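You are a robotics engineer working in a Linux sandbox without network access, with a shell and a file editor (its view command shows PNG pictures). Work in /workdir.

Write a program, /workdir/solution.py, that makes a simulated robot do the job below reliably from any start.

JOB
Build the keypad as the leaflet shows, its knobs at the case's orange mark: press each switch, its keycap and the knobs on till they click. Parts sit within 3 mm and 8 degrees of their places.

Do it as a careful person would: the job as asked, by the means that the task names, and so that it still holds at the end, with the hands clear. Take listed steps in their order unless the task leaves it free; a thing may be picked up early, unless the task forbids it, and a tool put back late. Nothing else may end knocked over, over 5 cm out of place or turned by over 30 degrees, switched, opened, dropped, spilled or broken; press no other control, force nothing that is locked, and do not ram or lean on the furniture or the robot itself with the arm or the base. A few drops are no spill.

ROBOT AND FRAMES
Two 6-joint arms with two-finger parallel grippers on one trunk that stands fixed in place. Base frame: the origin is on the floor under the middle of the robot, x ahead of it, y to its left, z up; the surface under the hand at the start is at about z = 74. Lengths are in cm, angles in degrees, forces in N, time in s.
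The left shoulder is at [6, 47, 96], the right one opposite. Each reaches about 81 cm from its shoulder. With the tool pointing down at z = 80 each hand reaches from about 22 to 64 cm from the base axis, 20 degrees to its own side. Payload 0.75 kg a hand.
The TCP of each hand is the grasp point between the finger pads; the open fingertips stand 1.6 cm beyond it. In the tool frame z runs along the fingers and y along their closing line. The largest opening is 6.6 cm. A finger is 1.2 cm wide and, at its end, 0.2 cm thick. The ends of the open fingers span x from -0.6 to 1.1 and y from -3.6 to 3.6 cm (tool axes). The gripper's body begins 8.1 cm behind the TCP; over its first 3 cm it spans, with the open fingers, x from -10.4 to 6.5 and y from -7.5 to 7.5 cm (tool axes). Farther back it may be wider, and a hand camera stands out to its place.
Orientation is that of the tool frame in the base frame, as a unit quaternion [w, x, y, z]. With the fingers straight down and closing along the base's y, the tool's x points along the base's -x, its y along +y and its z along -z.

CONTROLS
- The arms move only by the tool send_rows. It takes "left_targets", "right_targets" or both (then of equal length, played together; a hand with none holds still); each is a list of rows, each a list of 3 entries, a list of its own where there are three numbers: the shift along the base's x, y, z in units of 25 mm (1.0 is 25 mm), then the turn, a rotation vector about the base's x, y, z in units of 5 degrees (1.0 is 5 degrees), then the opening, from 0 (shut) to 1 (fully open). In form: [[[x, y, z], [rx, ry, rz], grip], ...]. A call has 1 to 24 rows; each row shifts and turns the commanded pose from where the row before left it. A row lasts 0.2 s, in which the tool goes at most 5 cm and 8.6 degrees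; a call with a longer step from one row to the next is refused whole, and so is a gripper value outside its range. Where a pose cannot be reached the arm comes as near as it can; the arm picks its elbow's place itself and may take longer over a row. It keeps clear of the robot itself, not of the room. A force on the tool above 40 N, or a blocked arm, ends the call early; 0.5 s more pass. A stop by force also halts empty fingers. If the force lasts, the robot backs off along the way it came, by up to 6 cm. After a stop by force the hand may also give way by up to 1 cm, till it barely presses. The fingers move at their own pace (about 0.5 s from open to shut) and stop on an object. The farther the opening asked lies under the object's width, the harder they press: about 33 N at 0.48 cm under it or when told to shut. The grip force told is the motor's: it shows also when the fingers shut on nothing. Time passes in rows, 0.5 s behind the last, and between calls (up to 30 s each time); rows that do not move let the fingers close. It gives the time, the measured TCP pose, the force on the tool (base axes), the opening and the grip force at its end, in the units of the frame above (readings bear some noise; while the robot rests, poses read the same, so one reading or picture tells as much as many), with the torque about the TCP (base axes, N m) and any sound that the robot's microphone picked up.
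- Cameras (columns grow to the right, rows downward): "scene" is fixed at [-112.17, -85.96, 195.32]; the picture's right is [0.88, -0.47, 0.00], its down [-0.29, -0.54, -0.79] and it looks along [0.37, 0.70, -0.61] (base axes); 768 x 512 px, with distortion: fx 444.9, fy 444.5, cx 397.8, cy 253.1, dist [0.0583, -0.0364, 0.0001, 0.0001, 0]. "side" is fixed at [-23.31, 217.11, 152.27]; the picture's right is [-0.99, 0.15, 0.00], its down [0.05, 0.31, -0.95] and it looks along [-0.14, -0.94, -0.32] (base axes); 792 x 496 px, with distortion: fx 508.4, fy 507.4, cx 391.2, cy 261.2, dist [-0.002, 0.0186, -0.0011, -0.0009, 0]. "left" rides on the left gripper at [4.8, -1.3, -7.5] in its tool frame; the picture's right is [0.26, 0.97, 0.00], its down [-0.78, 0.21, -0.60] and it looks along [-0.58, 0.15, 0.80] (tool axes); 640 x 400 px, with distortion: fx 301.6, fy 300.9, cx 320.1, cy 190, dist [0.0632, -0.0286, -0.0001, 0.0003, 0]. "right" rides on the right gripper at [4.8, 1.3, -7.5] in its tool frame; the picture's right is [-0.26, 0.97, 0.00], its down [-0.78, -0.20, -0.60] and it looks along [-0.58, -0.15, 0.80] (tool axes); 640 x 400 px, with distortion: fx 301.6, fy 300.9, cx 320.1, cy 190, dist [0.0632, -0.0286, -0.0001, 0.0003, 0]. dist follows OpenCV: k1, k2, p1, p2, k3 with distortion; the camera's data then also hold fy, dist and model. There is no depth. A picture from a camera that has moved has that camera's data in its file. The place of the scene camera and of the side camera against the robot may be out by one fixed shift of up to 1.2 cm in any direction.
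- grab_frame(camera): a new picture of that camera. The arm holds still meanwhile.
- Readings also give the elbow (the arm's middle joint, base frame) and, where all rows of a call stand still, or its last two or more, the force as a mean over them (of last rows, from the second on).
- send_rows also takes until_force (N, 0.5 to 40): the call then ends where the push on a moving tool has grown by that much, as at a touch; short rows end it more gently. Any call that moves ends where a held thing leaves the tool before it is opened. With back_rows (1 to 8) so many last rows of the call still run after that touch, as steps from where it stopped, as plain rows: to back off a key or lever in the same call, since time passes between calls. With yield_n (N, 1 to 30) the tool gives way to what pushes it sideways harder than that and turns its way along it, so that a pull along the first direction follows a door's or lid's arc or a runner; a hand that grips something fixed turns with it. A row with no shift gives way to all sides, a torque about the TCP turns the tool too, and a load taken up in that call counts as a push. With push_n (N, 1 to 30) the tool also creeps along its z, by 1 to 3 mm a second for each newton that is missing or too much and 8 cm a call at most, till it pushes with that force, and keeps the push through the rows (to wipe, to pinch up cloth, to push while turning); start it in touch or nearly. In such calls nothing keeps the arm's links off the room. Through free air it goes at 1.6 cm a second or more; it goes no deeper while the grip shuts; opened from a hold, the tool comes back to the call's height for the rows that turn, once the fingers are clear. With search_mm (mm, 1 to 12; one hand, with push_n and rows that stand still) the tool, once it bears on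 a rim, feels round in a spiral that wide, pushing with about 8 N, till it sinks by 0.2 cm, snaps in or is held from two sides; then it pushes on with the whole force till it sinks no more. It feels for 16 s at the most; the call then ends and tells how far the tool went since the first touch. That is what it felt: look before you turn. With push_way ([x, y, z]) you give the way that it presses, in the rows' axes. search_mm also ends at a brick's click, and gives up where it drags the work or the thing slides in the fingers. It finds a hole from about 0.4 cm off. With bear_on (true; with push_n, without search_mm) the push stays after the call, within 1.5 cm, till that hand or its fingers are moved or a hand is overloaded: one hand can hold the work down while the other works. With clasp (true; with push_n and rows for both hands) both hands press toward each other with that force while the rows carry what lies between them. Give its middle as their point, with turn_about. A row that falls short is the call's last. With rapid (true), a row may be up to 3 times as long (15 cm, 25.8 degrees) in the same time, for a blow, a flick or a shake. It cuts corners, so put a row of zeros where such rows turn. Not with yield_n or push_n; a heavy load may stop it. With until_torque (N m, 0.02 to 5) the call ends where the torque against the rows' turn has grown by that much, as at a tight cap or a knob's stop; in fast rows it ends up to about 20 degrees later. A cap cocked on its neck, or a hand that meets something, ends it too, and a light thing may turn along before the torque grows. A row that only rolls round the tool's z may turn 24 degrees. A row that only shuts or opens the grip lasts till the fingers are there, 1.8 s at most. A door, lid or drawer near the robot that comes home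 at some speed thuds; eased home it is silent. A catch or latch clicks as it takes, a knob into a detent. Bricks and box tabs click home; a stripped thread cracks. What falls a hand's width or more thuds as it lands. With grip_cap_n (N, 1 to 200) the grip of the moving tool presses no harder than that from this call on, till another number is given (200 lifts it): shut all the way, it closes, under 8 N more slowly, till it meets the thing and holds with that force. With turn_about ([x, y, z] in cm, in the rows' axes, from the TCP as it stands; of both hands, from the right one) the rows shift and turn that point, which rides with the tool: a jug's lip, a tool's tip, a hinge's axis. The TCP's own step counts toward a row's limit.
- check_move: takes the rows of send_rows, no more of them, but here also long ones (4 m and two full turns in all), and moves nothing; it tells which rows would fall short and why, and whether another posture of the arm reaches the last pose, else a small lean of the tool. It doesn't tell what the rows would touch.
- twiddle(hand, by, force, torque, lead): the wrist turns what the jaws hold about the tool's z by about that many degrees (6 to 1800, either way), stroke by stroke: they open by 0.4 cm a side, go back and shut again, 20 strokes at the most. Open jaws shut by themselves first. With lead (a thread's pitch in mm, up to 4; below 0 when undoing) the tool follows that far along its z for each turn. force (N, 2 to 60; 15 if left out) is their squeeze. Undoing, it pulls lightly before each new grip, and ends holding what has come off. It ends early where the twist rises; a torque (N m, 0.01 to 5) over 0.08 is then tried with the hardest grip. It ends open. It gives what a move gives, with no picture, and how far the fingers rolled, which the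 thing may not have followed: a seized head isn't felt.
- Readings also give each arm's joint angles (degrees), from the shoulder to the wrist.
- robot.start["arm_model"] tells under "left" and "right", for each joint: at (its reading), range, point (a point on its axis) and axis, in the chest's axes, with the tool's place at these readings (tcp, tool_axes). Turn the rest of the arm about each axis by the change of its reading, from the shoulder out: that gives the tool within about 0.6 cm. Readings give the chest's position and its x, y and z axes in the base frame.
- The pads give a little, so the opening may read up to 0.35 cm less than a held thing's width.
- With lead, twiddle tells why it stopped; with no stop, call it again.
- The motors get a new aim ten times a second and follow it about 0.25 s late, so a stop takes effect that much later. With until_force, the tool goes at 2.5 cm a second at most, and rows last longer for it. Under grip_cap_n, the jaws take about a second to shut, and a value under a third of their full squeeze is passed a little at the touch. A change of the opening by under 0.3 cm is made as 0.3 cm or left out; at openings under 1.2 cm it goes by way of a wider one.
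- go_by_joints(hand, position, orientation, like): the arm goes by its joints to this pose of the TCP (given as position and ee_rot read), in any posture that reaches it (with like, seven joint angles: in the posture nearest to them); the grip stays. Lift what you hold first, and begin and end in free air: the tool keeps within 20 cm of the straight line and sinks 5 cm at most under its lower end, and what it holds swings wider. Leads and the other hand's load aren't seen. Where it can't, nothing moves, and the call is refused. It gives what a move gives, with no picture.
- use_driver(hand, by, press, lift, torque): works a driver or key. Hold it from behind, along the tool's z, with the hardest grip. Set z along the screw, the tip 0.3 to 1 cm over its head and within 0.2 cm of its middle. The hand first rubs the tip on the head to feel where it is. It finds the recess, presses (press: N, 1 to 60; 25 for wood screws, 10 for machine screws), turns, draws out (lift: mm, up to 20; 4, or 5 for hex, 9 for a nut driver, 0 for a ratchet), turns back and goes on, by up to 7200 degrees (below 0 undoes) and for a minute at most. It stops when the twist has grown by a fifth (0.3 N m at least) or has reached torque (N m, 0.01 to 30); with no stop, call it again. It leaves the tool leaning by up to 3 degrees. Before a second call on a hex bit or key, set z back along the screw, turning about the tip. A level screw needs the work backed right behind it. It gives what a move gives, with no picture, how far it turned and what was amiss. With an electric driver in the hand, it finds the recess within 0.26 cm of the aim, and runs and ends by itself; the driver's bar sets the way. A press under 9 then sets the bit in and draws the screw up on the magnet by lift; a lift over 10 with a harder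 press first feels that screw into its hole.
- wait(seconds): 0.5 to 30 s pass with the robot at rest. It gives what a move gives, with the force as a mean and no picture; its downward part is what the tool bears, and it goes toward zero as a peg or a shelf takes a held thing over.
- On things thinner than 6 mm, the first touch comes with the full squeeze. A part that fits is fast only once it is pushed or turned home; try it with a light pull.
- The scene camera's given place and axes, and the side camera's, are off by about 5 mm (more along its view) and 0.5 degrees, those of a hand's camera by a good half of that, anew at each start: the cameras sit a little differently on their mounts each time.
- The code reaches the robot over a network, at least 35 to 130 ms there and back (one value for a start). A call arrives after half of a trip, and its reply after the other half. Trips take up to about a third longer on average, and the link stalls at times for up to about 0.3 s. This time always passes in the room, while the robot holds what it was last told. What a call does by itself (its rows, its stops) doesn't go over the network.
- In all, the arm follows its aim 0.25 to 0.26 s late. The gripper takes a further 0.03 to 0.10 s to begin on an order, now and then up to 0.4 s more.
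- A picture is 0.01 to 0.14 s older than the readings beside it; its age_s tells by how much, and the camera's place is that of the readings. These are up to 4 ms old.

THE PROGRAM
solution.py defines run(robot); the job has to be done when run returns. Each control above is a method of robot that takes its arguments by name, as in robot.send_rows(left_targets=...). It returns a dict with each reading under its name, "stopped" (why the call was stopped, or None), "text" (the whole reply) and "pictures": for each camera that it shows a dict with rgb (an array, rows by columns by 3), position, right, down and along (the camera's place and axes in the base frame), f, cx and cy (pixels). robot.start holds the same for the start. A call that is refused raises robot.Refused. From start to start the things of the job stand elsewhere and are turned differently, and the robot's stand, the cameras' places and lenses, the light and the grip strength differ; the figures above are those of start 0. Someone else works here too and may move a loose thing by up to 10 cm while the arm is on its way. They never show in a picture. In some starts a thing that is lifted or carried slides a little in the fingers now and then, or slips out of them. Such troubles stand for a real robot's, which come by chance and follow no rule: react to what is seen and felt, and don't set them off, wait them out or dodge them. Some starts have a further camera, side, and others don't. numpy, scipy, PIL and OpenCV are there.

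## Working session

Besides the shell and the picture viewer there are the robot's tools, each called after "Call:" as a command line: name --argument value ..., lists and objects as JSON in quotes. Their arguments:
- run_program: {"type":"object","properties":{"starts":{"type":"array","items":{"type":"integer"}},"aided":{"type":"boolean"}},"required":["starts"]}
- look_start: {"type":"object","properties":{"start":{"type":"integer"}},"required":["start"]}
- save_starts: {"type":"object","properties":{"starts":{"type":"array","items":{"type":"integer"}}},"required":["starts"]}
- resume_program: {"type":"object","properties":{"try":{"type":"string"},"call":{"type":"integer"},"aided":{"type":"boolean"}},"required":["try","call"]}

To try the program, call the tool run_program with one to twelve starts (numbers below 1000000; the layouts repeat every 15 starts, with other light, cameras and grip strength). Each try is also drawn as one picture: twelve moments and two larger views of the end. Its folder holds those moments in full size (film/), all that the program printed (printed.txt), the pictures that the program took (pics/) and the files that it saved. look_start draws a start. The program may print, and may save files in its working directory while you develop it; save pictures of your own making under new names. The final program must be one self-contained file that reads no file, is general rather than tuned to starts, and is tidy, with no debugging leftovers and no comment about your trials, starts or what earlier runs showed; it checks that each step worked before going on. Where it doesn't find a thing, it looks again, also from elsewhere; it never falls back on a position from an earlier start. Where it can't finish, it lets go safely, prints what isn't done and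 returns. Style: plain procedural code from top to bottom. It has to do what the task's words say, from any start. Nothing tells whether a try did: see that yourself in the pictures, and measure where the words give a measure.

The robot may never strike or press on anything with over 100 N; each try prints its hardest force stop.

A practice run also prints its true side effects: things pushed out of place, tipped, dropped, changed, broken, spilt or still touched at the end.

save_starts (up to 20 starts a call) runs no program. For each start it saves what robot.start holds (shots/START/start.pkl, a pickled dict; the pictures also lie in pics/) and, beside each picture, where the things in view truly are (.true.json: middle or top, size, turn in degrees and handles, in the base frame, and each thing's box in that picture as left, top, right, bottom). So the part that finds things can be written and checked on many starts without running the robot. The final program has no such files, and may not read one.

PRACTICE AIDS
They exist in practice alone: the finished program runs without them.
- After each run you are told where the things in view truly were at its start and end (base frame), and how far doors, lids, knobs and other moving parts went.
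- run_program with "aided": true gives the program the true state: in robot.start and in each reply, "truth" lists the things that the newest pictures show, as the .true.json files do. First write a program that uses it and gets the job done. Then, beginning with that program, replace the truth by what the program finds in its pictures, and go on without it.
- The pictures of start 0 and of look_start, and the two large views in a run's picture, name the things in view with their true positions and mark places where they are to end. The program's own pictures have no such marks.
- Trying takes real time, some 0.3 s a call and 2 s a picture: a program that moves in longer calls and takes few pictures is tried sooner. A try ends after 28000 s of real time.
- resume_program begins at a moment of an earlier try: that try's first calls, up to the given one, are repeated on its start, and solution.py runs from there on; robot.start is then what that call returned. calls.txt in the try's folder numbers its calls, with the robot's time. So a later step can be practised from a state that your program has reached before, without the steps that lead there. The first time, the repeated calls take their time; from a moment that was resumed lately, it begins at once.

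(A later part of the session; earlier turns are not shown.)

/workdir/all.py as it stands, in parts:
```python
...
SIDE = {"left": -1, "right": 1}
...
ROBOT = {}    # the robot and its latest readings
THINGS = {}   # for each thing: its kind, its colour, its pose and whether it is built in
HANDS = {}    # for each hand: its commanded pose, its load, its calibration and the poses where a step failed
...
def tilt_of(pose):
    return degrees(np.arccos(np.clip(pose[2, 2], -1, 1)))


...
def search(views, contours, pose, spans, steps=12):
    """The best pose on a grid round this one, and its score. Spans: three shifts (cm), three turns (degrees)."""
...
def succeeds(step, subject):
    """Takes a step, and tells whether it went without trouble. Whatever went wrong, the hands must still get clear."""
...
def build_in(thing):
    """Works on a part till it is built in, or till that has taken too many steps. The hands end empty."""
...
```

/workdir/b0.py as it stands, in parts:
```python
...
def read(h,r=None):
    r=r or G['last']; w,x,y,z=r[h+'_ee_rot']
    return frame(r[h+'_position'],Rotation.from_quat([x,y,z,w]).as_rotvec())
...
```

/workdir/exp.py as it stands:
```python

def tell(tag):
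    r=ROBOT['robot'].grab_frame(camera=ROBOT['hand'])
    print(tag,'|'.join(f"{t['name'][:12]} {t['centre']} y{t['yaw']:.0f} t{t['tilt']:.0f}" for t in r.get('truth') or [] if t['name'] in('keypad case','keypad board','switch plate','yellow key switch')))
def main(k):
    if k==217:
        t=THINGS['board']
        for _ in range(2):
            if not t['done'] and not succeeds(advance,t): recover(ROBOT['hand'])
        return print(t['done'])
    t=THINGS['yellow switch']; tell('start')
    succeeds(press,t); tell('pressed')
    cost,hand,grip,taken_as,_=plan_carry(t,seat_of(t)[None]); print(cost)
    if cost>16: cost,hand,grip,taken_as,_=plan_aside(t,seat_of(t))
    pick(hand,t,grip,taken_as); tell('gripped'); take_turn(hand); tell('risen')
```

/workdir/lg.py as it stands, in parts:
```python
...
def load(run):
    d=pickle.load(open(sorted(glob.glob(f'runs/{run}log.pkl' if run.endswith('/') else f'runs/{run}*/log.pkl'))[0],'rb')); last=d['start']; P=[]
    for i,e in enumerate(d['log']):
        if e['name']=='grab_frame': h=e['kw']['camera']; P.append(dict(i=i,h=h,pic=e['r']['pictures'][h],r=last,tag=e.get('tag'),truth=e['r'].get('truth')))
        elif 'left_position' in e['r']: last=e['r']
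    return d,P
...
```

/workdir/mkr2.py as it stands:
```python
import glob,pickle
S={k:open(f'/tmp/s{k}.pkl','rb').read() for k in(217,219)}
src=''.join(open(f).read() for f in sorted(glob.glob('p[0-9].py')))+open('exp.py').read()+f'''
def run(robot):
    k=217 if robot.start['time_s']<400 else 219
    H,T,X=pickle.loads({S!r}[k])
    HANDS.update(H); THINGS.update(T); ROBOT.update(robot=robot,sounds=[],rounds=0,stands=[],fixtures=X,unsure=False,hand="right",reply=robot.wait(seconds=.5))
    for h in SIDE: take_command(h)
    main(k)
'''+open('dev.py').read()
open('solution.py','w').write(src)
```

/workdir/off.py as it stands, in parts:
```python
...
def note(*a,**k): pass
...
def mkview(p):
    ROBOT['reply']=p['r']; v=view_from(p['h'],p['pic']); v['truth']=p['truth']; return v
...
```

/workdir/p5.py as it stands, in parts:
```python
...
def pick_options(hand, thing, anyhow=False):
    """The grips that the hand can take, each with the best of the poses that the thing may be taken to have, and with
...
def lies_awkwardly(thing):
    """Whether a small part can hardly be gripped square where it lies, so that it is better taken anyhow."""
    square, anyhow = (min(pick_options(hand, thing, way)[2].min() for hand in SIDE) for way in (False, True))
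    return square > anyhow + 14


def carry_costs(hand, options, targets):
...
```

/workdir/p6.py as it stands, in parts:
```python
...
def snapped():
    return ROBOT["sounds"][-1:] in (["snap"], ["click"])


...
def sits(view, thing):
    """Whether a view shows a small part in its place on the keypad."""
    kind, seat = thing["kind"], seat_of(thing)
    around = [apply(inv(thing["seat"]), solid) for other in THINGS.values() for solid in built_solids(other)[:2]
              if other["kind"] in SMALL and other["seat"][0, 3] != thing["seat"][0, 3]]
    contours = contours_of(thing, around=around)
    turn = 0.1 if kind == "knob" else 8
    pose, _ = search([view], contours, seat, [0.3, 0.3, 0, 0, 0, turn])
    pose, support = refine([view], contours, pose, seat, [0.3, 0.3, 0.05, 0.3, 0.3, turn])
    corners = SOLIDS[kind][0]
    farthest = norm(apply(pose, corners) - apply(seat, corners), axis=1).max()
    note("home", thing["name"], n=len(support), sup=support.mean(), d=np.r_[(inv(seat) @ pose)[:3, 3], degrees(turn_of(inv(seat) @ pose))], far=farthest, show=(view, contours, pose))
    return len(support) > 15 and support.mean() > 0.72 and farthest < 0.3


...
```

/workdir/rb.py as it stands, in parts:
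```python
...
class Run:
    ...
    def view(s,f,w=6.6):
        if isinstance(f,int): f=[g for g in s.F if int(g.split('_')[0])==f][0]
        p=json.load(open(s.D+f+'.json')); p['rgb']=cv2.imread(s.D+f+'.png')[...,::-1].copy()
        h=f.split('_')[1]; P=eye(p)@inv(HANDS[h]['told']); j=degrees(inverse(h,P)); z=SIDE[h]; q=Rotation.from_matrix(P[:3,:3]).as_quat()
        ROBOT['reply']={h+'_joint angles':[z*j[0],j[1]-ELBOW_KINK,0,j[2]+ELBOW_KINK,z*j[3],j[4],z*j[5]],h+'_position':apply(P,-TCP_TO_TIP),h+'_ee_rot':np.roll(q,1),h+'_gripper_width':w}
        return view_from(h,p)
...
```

```bash
cd /workdir && python - <<'E'
s=open('p5.py').read()
a='''    """Whether a small part can hardly be gripped square where it lies, so that it is better taken anyhow."""
    square, anyhow = (min(pick_options(hand, thing, way)[2].min() for hand in SIDE) for way in (False, True))
    return square > anyhow + 14
'''
b='''    """Whether a small part can hardly be gripped square where it lies, so that it is better taken anyhow.
    For a switch that is cocked in a hole that is the last resort: it could jam there and lift the plate."""
    square, anyhow = (min(pick_options(hand, thing, way)[2].min() for hand in SIDE) for way in (False, True))
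    return square > anyhow + (70 if 5 < tilt_of(thing["pose"]) < 45 else 14)
'''
assert a in s; open('p5.py','w').write(s.replace(a,b))
s=open('p6.py').read()
a='''    return len(support) > 15 and support.mean() > 0.72 and farthest < 0.3
'''
b='''    if kind == "switch" and not snapped():
        stem, _ = search([view], contours[1:], pose, [0.5, 0.5, 0, 0, 0, 0])
        note("stem", off=norm((stem - pose)[:3, 3]))
        if norm((stem - pose)[:3, 3]) > 0.18 and support.mean() < 0.92:
            return False    # it is cocked
    return len(support) > 15 and support.mean() > 0.72 and farthest < 0.3
'''
assert a in s; open('p6.py','w').write(s.replace(a,b))
E
sh mk; cat > t90.py <<'E'
from rb import *
import copy
ROBOT['sounds']=[]
n=bad=0
import io,contextlib
for name,i,tn,st,p,lab,at in pickle.load(open('/tmp/homeviews.pkl','rb')):
    H,T=copy.deepcopy(st); HANDS.update(H); THINGS.update(T)
    with contextlib.redirect_stdout(io.StringIO()) as o: ok=sits(mkview(p),T[tn])
    if lab!='ok' or not ok: print(name,i,tn,lab,ok,o.getvalue()[-40:].strip())
r=Run('065_start219'); H,T,X=pickle.load(open('/tmp/s219.pkl','rb')); THINGS.update(T); print('219',sits(r.view(428),T['yellow switch']))
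E
python t90.py | tail -40; cat off.py
```

```text
048_start119 110 blue switch ok False 
048_start122 77 yellow switch ok False 
048_start124 150 green switch nosnap True 
048_start124 206 blue switch ok False 
049_start117 119 blue switch ok False 
049_start124 82 red switch late True 
049_start124 133 yellow switch ok False 
049_start130 78 yellow switch ok False 
049_start130 118 blue switch late True 
049_start132 76 red switch nosnap True 
049_start132 108 green switch late True 
051_start120 207 green switch late True 
051_start134 85 red switch late False 
052_start132 78 red switch cocked False 
052_start133 80 yellow switch late False 
052_start133 174 purple switch nosnap False 
052_start150 199 green switch late True 
052_start150 255 blue switch late True 
057_start178 177 purple switch cockedP False 
057_start182 134 blue switch cocked False 
057_start185 160 blue switch cockedP False 
060_start193 91 yellow switch cockedP False 
060_start194 85 yellow switch cockedP False 
060_start199 68 red switch late True 
219 False
# offline harness
import sys,glob,pickle,time
src=''.join(open(f).read() for f in sorted(glob.glob('/workdir/p[0-9].py')))
exec(compile(src,'/workdir/all.py','exec')); open('/workdir/all.py','w').write(src)
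import lg
def note(*a,**k): pass
from dv import zoom,tile
np.set_printoptions(precision=2,suppress=True,linewidth=200)
def begin(start):
    ROBOT.update(reply=start); out=[]
    for h in SIDE:
        out.append(wake(h))
    return out
def mkview(p):
    ROBOT['reply']=p['r']; v=view_from(p['h'],p['pic']); v['truth']=p['truth']; return v
def vec(T): return np.r_[T[:3,3],degrees(turn_of(T))]
def over(view,items,at=None,rad=2,size=370,gamma=.7,text=''):
    E=inv(eye_of(view)); pts=[(project(view,apply(E@T,contour_points(view,E@T,c)[0])),(0,255,0) if k%2==0 else (255,0,255)) for k,(c,T) in enumerate(items)]
    if at is None: b=(0,0,640,400)
    else: X=apply(E,[at]); u=np.clip(project(view,X)[0],0,[640,400]); r=min(300,300*rad/max(X[0,2],1)); b=(u[0]-r,u[1]-r,u[0]+r,u[1]+r)
    im=zoom(view['lens']['rgb'],b,size/(b[2]-b[0]),pts=pts,gamma=gamma,ticks=False); cv2.putText(im,text,(3,14),0,.45,(0,255,255)); return im
def truths(V):
    T={}
    for v in V:
        for t in v['truth'] or []:
            n=t['name']; T[n+str(t['centre']) if 'knob' in n else n]=t
    return T
def marks(T):
    M=[]
    for n,t in T.items():
        if 'keycap' in n or 'key switch' in n: M.append((n.split()[0],'cap' if 'cap' in n else 'switch',np.array(t['centre'])))
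        if 'knob' in n: M.append(('yellow','knob',np.array(t['centre'])))
        if n=='keypad board': M+=[(c,'square',apply(level(t['centre'],t['yaw']),[-7.4+2.2*i,0,-.7])) for i,c in enumerate(COLOURS)]
    return M
def survey_of(run):
    d,P=lg.load(run); begin(d['start']); V=[mkview(p) for p in P]; S=[s for v in V for s in spots_in(v)]; calibrate(S); return V,S,truths(V)
def truecal(S,T,verbose=True,sag=False):
    M=marks(T); obs={h:[] for h in SIDE}
    for m in landmarks_from(S,1.5):
        e,k,X=min((norm(m['position']-X),k,tuple(X)) for c,k,X in M if c==m['colour'])
        if e<2.5 and k!='knob':
            for s in m['spots']: obs[s['view']['hand']].append((s,np.r_[X[:2],SPOT_HEIGHTS[k]]))
    db=np.r_[radians([3]*6+[.3]*3),.2,.2,.2,1,1,1,.01,.01]
    for h in SIDE:
        st=HANDS[h]; sp=[o[0] for o in obs[h]]; X=np.array([o[1] for o in obs[h]])
        def f(v):
            p=v*db; st.update(offsets=p[:6],camera=frame(turn=p[6:9])@st['mount'],shift=p[9:12]); o,w=sight_lines(sp); return np.r_[np.cross(apply(frame(p[12:15],[*p[15:],0]),X-shoulder(h))+shoulder(h)-o,w).ravel()/.05,v]
        s=least_squares(f,np.zeros(17),loss='soft_l1'); r=f(s.x)
        if verbose: print('  true',h,degrees(st['offsets']),st['shift'],degrees(s.x*db)[6:9],'base',(s.x*db)[12:15],degrees(s.x*db)[15:],'res',np.percentile(norm(r[:-17].reshape(-1,3),axis=1)*.05,[50,90]),len(sp))
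def things_true(S,T):
    "truth things moved into the calibrated frame"
    M=marks(T); A=[];B=[]
    for m in landmarks_from(S,.8):
        e,k,X=min((norm(m['position']-X),k,tuple(X)) for c,k,X in M if c==m['colour'])
        if e<2 and len(m['spots'])>2 and k!='knob': A.append(X[:2]); B.append(m['position'][:2])
    A=np.array(A)@[1,1j];B=np.array(B)@[1,1j]; r=np.vdot(A-A.mean(),B-B.mean()); r/=abs(r); t=B.mean()-r*A.mean(); G=level([t.real,t.imag,0],degrees(np.angle(r))); out=[]
    for n,t in T.items():
        for key,kind,z in(('keycap','cap',74),('key switch','switch',HOLDER_TOP),('knob','knob',74),('keypad case','case',74),('keypad board','board',75.8),('switch plate','plate',75.8),('switch holder','holder',74)):
            if key in n: out.append(dict(kind=kind,colour=n.split()[0],pose=G@level([*t['centre'][:2],z],t['yaw'])))
    return out,G
def cached(run):
    import os
    f=f'/tmp/cal_{run}.pkl'; d,P=lg.load(run); begin(d['start']); V=[mkview(p) for p in P]; S=[s for v in V for s in spots_in(v)]
    if os.path.exists(f): HANDS.update(pickle.load(open(f,'rb')))
    else: calibrate(S); pickle.dump(HANDS,open(f,'wb'))
    return V,S,truths(V)
RUNS=('015_start0','015_start1','015_start3','015_start22')
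def state_at(run,note_i):
    import copy
    d,P=lg.load(run); H,T=copy.deepcopy(d['notes'][note_i]['state']); HANDS.update(H); list_things()
    for k in THINGS: THINGS[k].update({a:b for a,b in T[k].items() if a!='seat'})
    return d,P
def views_in(P,a,b): return [mkview(p) for p in P if a<=p['i']<b]
```

```bash
cd /workdir && python - <<'E'
s=open('exp.py').read()
i=s.index("    succeeds(press,t)")
s=s[:i]+'''    succeeds(check_closely,t); tell('checked')
    print(build_in(t)); tell('end')
'''
open('exp.py','w').write(s)
E
python mkr2.py
```

```text
(no output)
```

Call:
resume_program --try "065_start219" --call 382 --aided true

```text
start 219: the program ran to its end; ended at 997 s after 210 calls; force stops 0; side effects: none; picture: runs/069_start219/film.png
truly, at the start (base frame, cm): keypad case middle [52.0, 4.7, 75.1], turned -131.0 degrees; keypad board middle [41.8, 28.7, 76.7], turned -93.0 degrees; switch plate middle [49.8, 28.3, 76.0], turned -93.0 degrees; red key switch middle [59.5, -25.1, 75.6], turned -90.0 degrees; yellow key switch middle [59.5, -14.3, 75.6], turned -90.0 degrees; green key switch middle [59.5, -28.7, 75.6], turned -90.0 degrees; blue key switch middle [59.5, -17.9, 75.6], turned -90.0 degrees; purple key switch middle [59.5, -21.5, 75.6], turned -90.0 degrees; red keycap middle [37.6, -12.3, 74.5], turned 46.0 degrees; yellow keycap middle [49.2, -22.4, 74.5], turned 158.0 degrees; green keycap middle [53.2, -12.6, 74.5], turned -9.0 degrees; blue keycap middle [43.8, -32.1, 74.5], turned -107.0 degrees; purple keycap middle [46.7, -7.9, 74.5], turned -127.0 degrees; brass knob middle [35.5, -2.7, 74.8], turned -130.0 degrees; brass knob middle [42.5, -12.3, 74.8], turned -166.0 degrees; switch holder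 middle [59.5, -21.5, 74.4], turned -90.0 degrees
truly, at the end (base frame, cm): keypad case middle [32.6, -2.3, 75.1], turned -179.0 degrees; keypad board middle [32.6, -2.3, 76.4], turned -179.0 degrees; switch plate middle [32.6, -2.3, 75.9], turned -179.0 degrees; red key switch middle [40.0, -2.2, 76.4], turned -89.0 degrees; yellow key switch middle [37.8, -2.2, 76.4], turned 91.0 degrees; green key switch middle [59.2, -28.8, 75.6], turned -91.0 degrees; blue key switch middle [59.4, -18.0, 75.6], turned -91.0 degrees; purple key switch middle [59.3, -21.6, 75.6], turned -91.0 degrees; red keycap middle [37.6, -12.3, 74.5], turned 46.0 degrees; yellow keycap middle [49.2, -22.4, 74.5], turned 158.0 degrees; green keycap middle [53.2, -12.6, 74.5], turned -9.0 degrees; blue keycap middle [43.8, -32.1, 74.5], turned -107.0 degrees; purple keycap middle [46.7, -7.9, 74.5], turned -127.0 degrees; brass knob middle [32.2, -12.0, 74.8], turned 22.0 degrees; brass knob middle [42.5, -12.3, 74.8], turned -166.0 degrees; plate rest middle [45.8, 28.5, 74.9], turned -93.0 degrees
start keypad case [32.6, -2.4, 75.1] y-179 t0|keypad board [32.6, -2.3, 76.4] y-179 t0|switch plate [32.6, -2.4, 75.9] y-179 t0|yellow key s [37.8, -2.3, 76.6] y-89 t24
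A step failed: the yellow switch doesn't sit in its place
checked keypad case [32.6, -2.4, 75.1] y-179 t0|keypad board [32.6, -2.3, 76.4] y-179 t0|switch plate [32.6, -2.4, 75.9] y-179 t0|yellow key s [37.8, -2.3, 76.6] y-89 t24
A step failed: stopped in row 8 (right hand): the held thing left the tool; the commanded pose is now the measured one
True
end keypad case [32.6, -2.3, 75.1] y-179 t0|keypad board [32.6, -2.3, 76.4] y-179 t0|switch plate [32.6, -2.3, 75.9] y-179 t0|yellow key s [37.8, -2.2, 76.4] y91 t0
{"the yellow switch doesn't sit in its pla": 1, 'stopped in row 8 (right hand): the held ': 1} 194
```

```bash
cd /workdir && python nt.py 069_start219/ 2>&1 | cut -c1-190 | head -70; sh mkf; awk 'length>120' solution.py | wc -l; python -c "import ast;ast.parse(open('solution.py').read())"
```

```text
#0 c18 square d=[0.07 0.02 0.95]
#1 c18 examined yellow switch 0.75 3 at=[38.60 -1.94 76.14] tilt=20.00 yaw=-90.00 lift=-1.00
#2 c18 TROUBLE the yellow switch doesn't sit in its place 
#3 c19 begin yellow switch 
#4 c19 plan yellow switch 48.74 right 
#5 c24 fit yellow switch True n=89 sup=0.92 moved=[0.01 -0.08 -0.00] yaw=1.17 tilt=0.00
#6 c29 descend right 0 miss=[0.01 -0.00 -0.16]
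#7 c30 tips yellow switch 0 low=0.76
#8 c31 grip yellow switch width=1.34 lean=2.00
#9 c33 held yellow switch n=56 sup=0.79 d=[-0.02 0.00 -0.03 3.41 -0.07 0.05] tilt=20.79
#10 c35 EVENT travel None stopped in row 8 (right hand): the held thing left the tool; the commanded pose is now the measured one 
#11 c35 TROUBLE stopped in row 8 (right hand): the held thing left the tool; the commanded pose is now the measured one 
#12 c86 fit green switch True n=89 sup=1.00 moved=[-0.34 -0.11 0.00] yaw=-1.26 tilt=0.00
#13 c86 fit blue switch True n=80 sup=1.00 moved=[-0.22 -0.01 0.00] yaw=0.12 tilt=0.00
#14 c86 fit purple switch True n=81 sup=1.00 moved=[-0.28 -0.02 -0.00] yaw=-0.94 tilt=0.00
#15 c86 fit red cap True n=77 sup=1.00 moved=[-0.03 0.06 -0.00] yaw=0.08 tilt=0.00
#16 c86 fit yellow cap True n=77 sup=1.00 moved=[-0.04 0.07 -0.00] yaw=0.52 tilt=0.00
#17 c86 fit green cap True n=70 sup=1.00 moved=[-0.14 -0.03 -0.00] yaw=0.12 tilt=0.00
#18 c86 fit blue cap True n=70 sup=1.00 moved=[-0.16 0.06 -0.00] yaw=-0.62 tilt=0.00
#19 c86 fit purple cap True n=70 sup=1.00 moved=[-0.17 0.01 -0.00] yaw=0.50 tilt=0.00
#20 c86 fit inner knob True n=72 sup=0.96 moved=[0.85 0.12 0.00] yaw=-0.03 tilt=0.00
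#21 c86 fit outer knob True n=96 sup=0.75 moved=[-0.08 0.11 0.00] yaw=-0.03 tilt=0.00
#22 c86 fit case True n=2367 sup=0.91 moved=[0.03 -0.06 0.22] yaw=-0.16 tilt=0.15
#23 c86 candidate yellow 5 at=[44.14 9.36 74.55]
#24 c101 square d=[-5.61 -11.61 -1.05]
#25 c101 examined yellow switch 0.79 3 at=[44.50 8.61 74.83] tilt=97.00 yaw=118.83 lift=0.04
#26 c101 found [] 
#27 c101 aside yellow switch 14.50 left at=[45.00 9.35 74.32] tilt=30.00 yaw=-90.00
#28 c105 fit yellow switch True n=96 sup=0.95 moved=[-0.06 -0.07 -0.00] yaw=-2.82 tilt=0.00
#29 c110 descend left 0 miss=[0.09 -0.03 -0.09]
#30 c111 tips yellow switch 0 low=0.10
#31 c112 grip yellow switch width=1.45 lean=73.00
#32 c114 held yellow switch n=45 sup=0.56 d=[0.04 0.02 0.01 -2.01 -1.48 -0.02] tilt=95.64
#33 c120 held yellow switch n=45 sup=0.73 d=[0.07 0.02 0.01 -2.09 -1.64 -0.03] tilt=28.65
#34 c125 descend left 0 miss=[0.12 0.00 -0.01]
#35 c127 sunk 2 at=[0.14 0.01 0.07] f=[-8.60 5.80 9.00]
#36 c148 square d=[-6.67 -11.87 -1.15]
#37 c148 examined yellow switch 0.82 3 at=[45.12 9.45 74.17] tilt=20.00 yaw=90.00 lift=0.07
#38 c148 plan yellow switch 2.42 left 
#39 c152 fit yellow switch True n=89 sup=1.00 moved=[-0.07 -0.04 -0.00] yaw=0.21 tilt=0.00
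#40 c157 descend left 0 miss=[0.23 -0.11 0.06]
#41 c163 descend left 1 miss=[-0.02 -0.02 0.03]
#42 c164 tips yellow switch 0 low=0.55
#43 c165 grip yellow switch width=1.45 lean=-10.00
#44 c167 held yellow switch n=57 sup=0.98 d=[0.01 -0.01 -0.01 -4.31 0.05 -0.17] tilt=20.66
#45 c173 held yellow switch n=57 sup=0.96 d=[0.01 -0.01 0.00 -0.99 0.22 -0.01] tilt=0.86
#46 c173 fit case True n=324 sup=0.96 moved=[0.01 -0.06 -0.20] yaw=0.20 tilt=0.07
#47 c178 descend left 0 miss=[-0.01 0.04 -0.14]
#48 c180 sunk 2 at=[-0.03 -0.03 0.12] f=[-0.40 0.20 9.60]
#49 c189 fit case True n=598 sup=0.98 moved=[0.03 0.03 -0.02] yaw=-0.16 tilt=0.14
#50 c189 home yellow switch n=89 sup=0.92 d=[0.02 -0.01 0.01 0.00 0.03 0.29] far=0.03
#51 c189 stem off=0.00
#52 c195 fit case True n=315 sup=0.99 moved=[-0.10 0.14 0.05] yaw=-0.06 tilt=0.16
#53 c200 descend right 0 miss=[-0.04 -0.04 -0.04]
#54 c203 EVENT push snap None 
#55 c203 pressed yellow switch [snap] f=[-10.60 -15.10 13.80] at=[-0.04 -0.07 -0.07]
#56 c209 fit case True n=323 sup=0.97 moved=[0.06 0.02 -0.01] yaw=-0.06 tilt=0.11
#57 c209 home yellow switch n=89 sup=1.00 d=[-0.00 -0.00 -0.00 0.01 -0.02 -0.37] far=0.01
0
```

```bash
cd /workdir && sh mkf && cp solution.py final6.py && mkdir -p bak/f6 && cp p[1-6].py bak/f6/ && diff final5.py final6.py
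```

```text
1171c1171,1172
<     """Whether a small part can hardly be gripped square where it lies, so that it is better taken anyhow."""
---
>     """Whether a small part can hardly be gripped square where it lies, so that it is better taken anyhow.
>     For a switch that is cocked in a hole that is the last resort: it could jam there and lift the plate."""
1173c1174
<     return square > anyhow + 14
---
>     return square > anyhow + (70 if 5 < tilt_of(thing["pose"]) < 45 else 14)
1358c1359,1361
<     is_switch = thing["kind"] == "switch"
---
>     is_switch, pose = thing["kind"] == "switch", thing["origin"] @ grip
>     # Beside a thing that lies aslant, one open finger meets the table early and has to bear on it.
>     sunk = TABLE - apply(pose, box(0.5, opening / 2 + 0.15, [0]))[:, 2].min()
1361c1364,1366
<         descend(hand, raised(thing["origin"] @ grip, allowance), np.zeros(3), 0.11 if is_switch else 0.16)
---
>         descend(hand, raised(pose, max(allowance, sunk)), np.zeros(3), 0.11 if is_switch else 0.16)
>         if sunk > allowance:
>             steer(hand, np.array([0, 0, allowance - sunk]))
1499a1505,1508
>     if kind == "switch" and not snapped():
>         stem, _ = search([view], contours[1:], pose, [0.5, 0.5, 0, 0, 0, 0])
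>         if norm((stem - pose)[:3, 3]) > 0.18 and support.mean() < 0.92:
>             return False    # it is cocked
```

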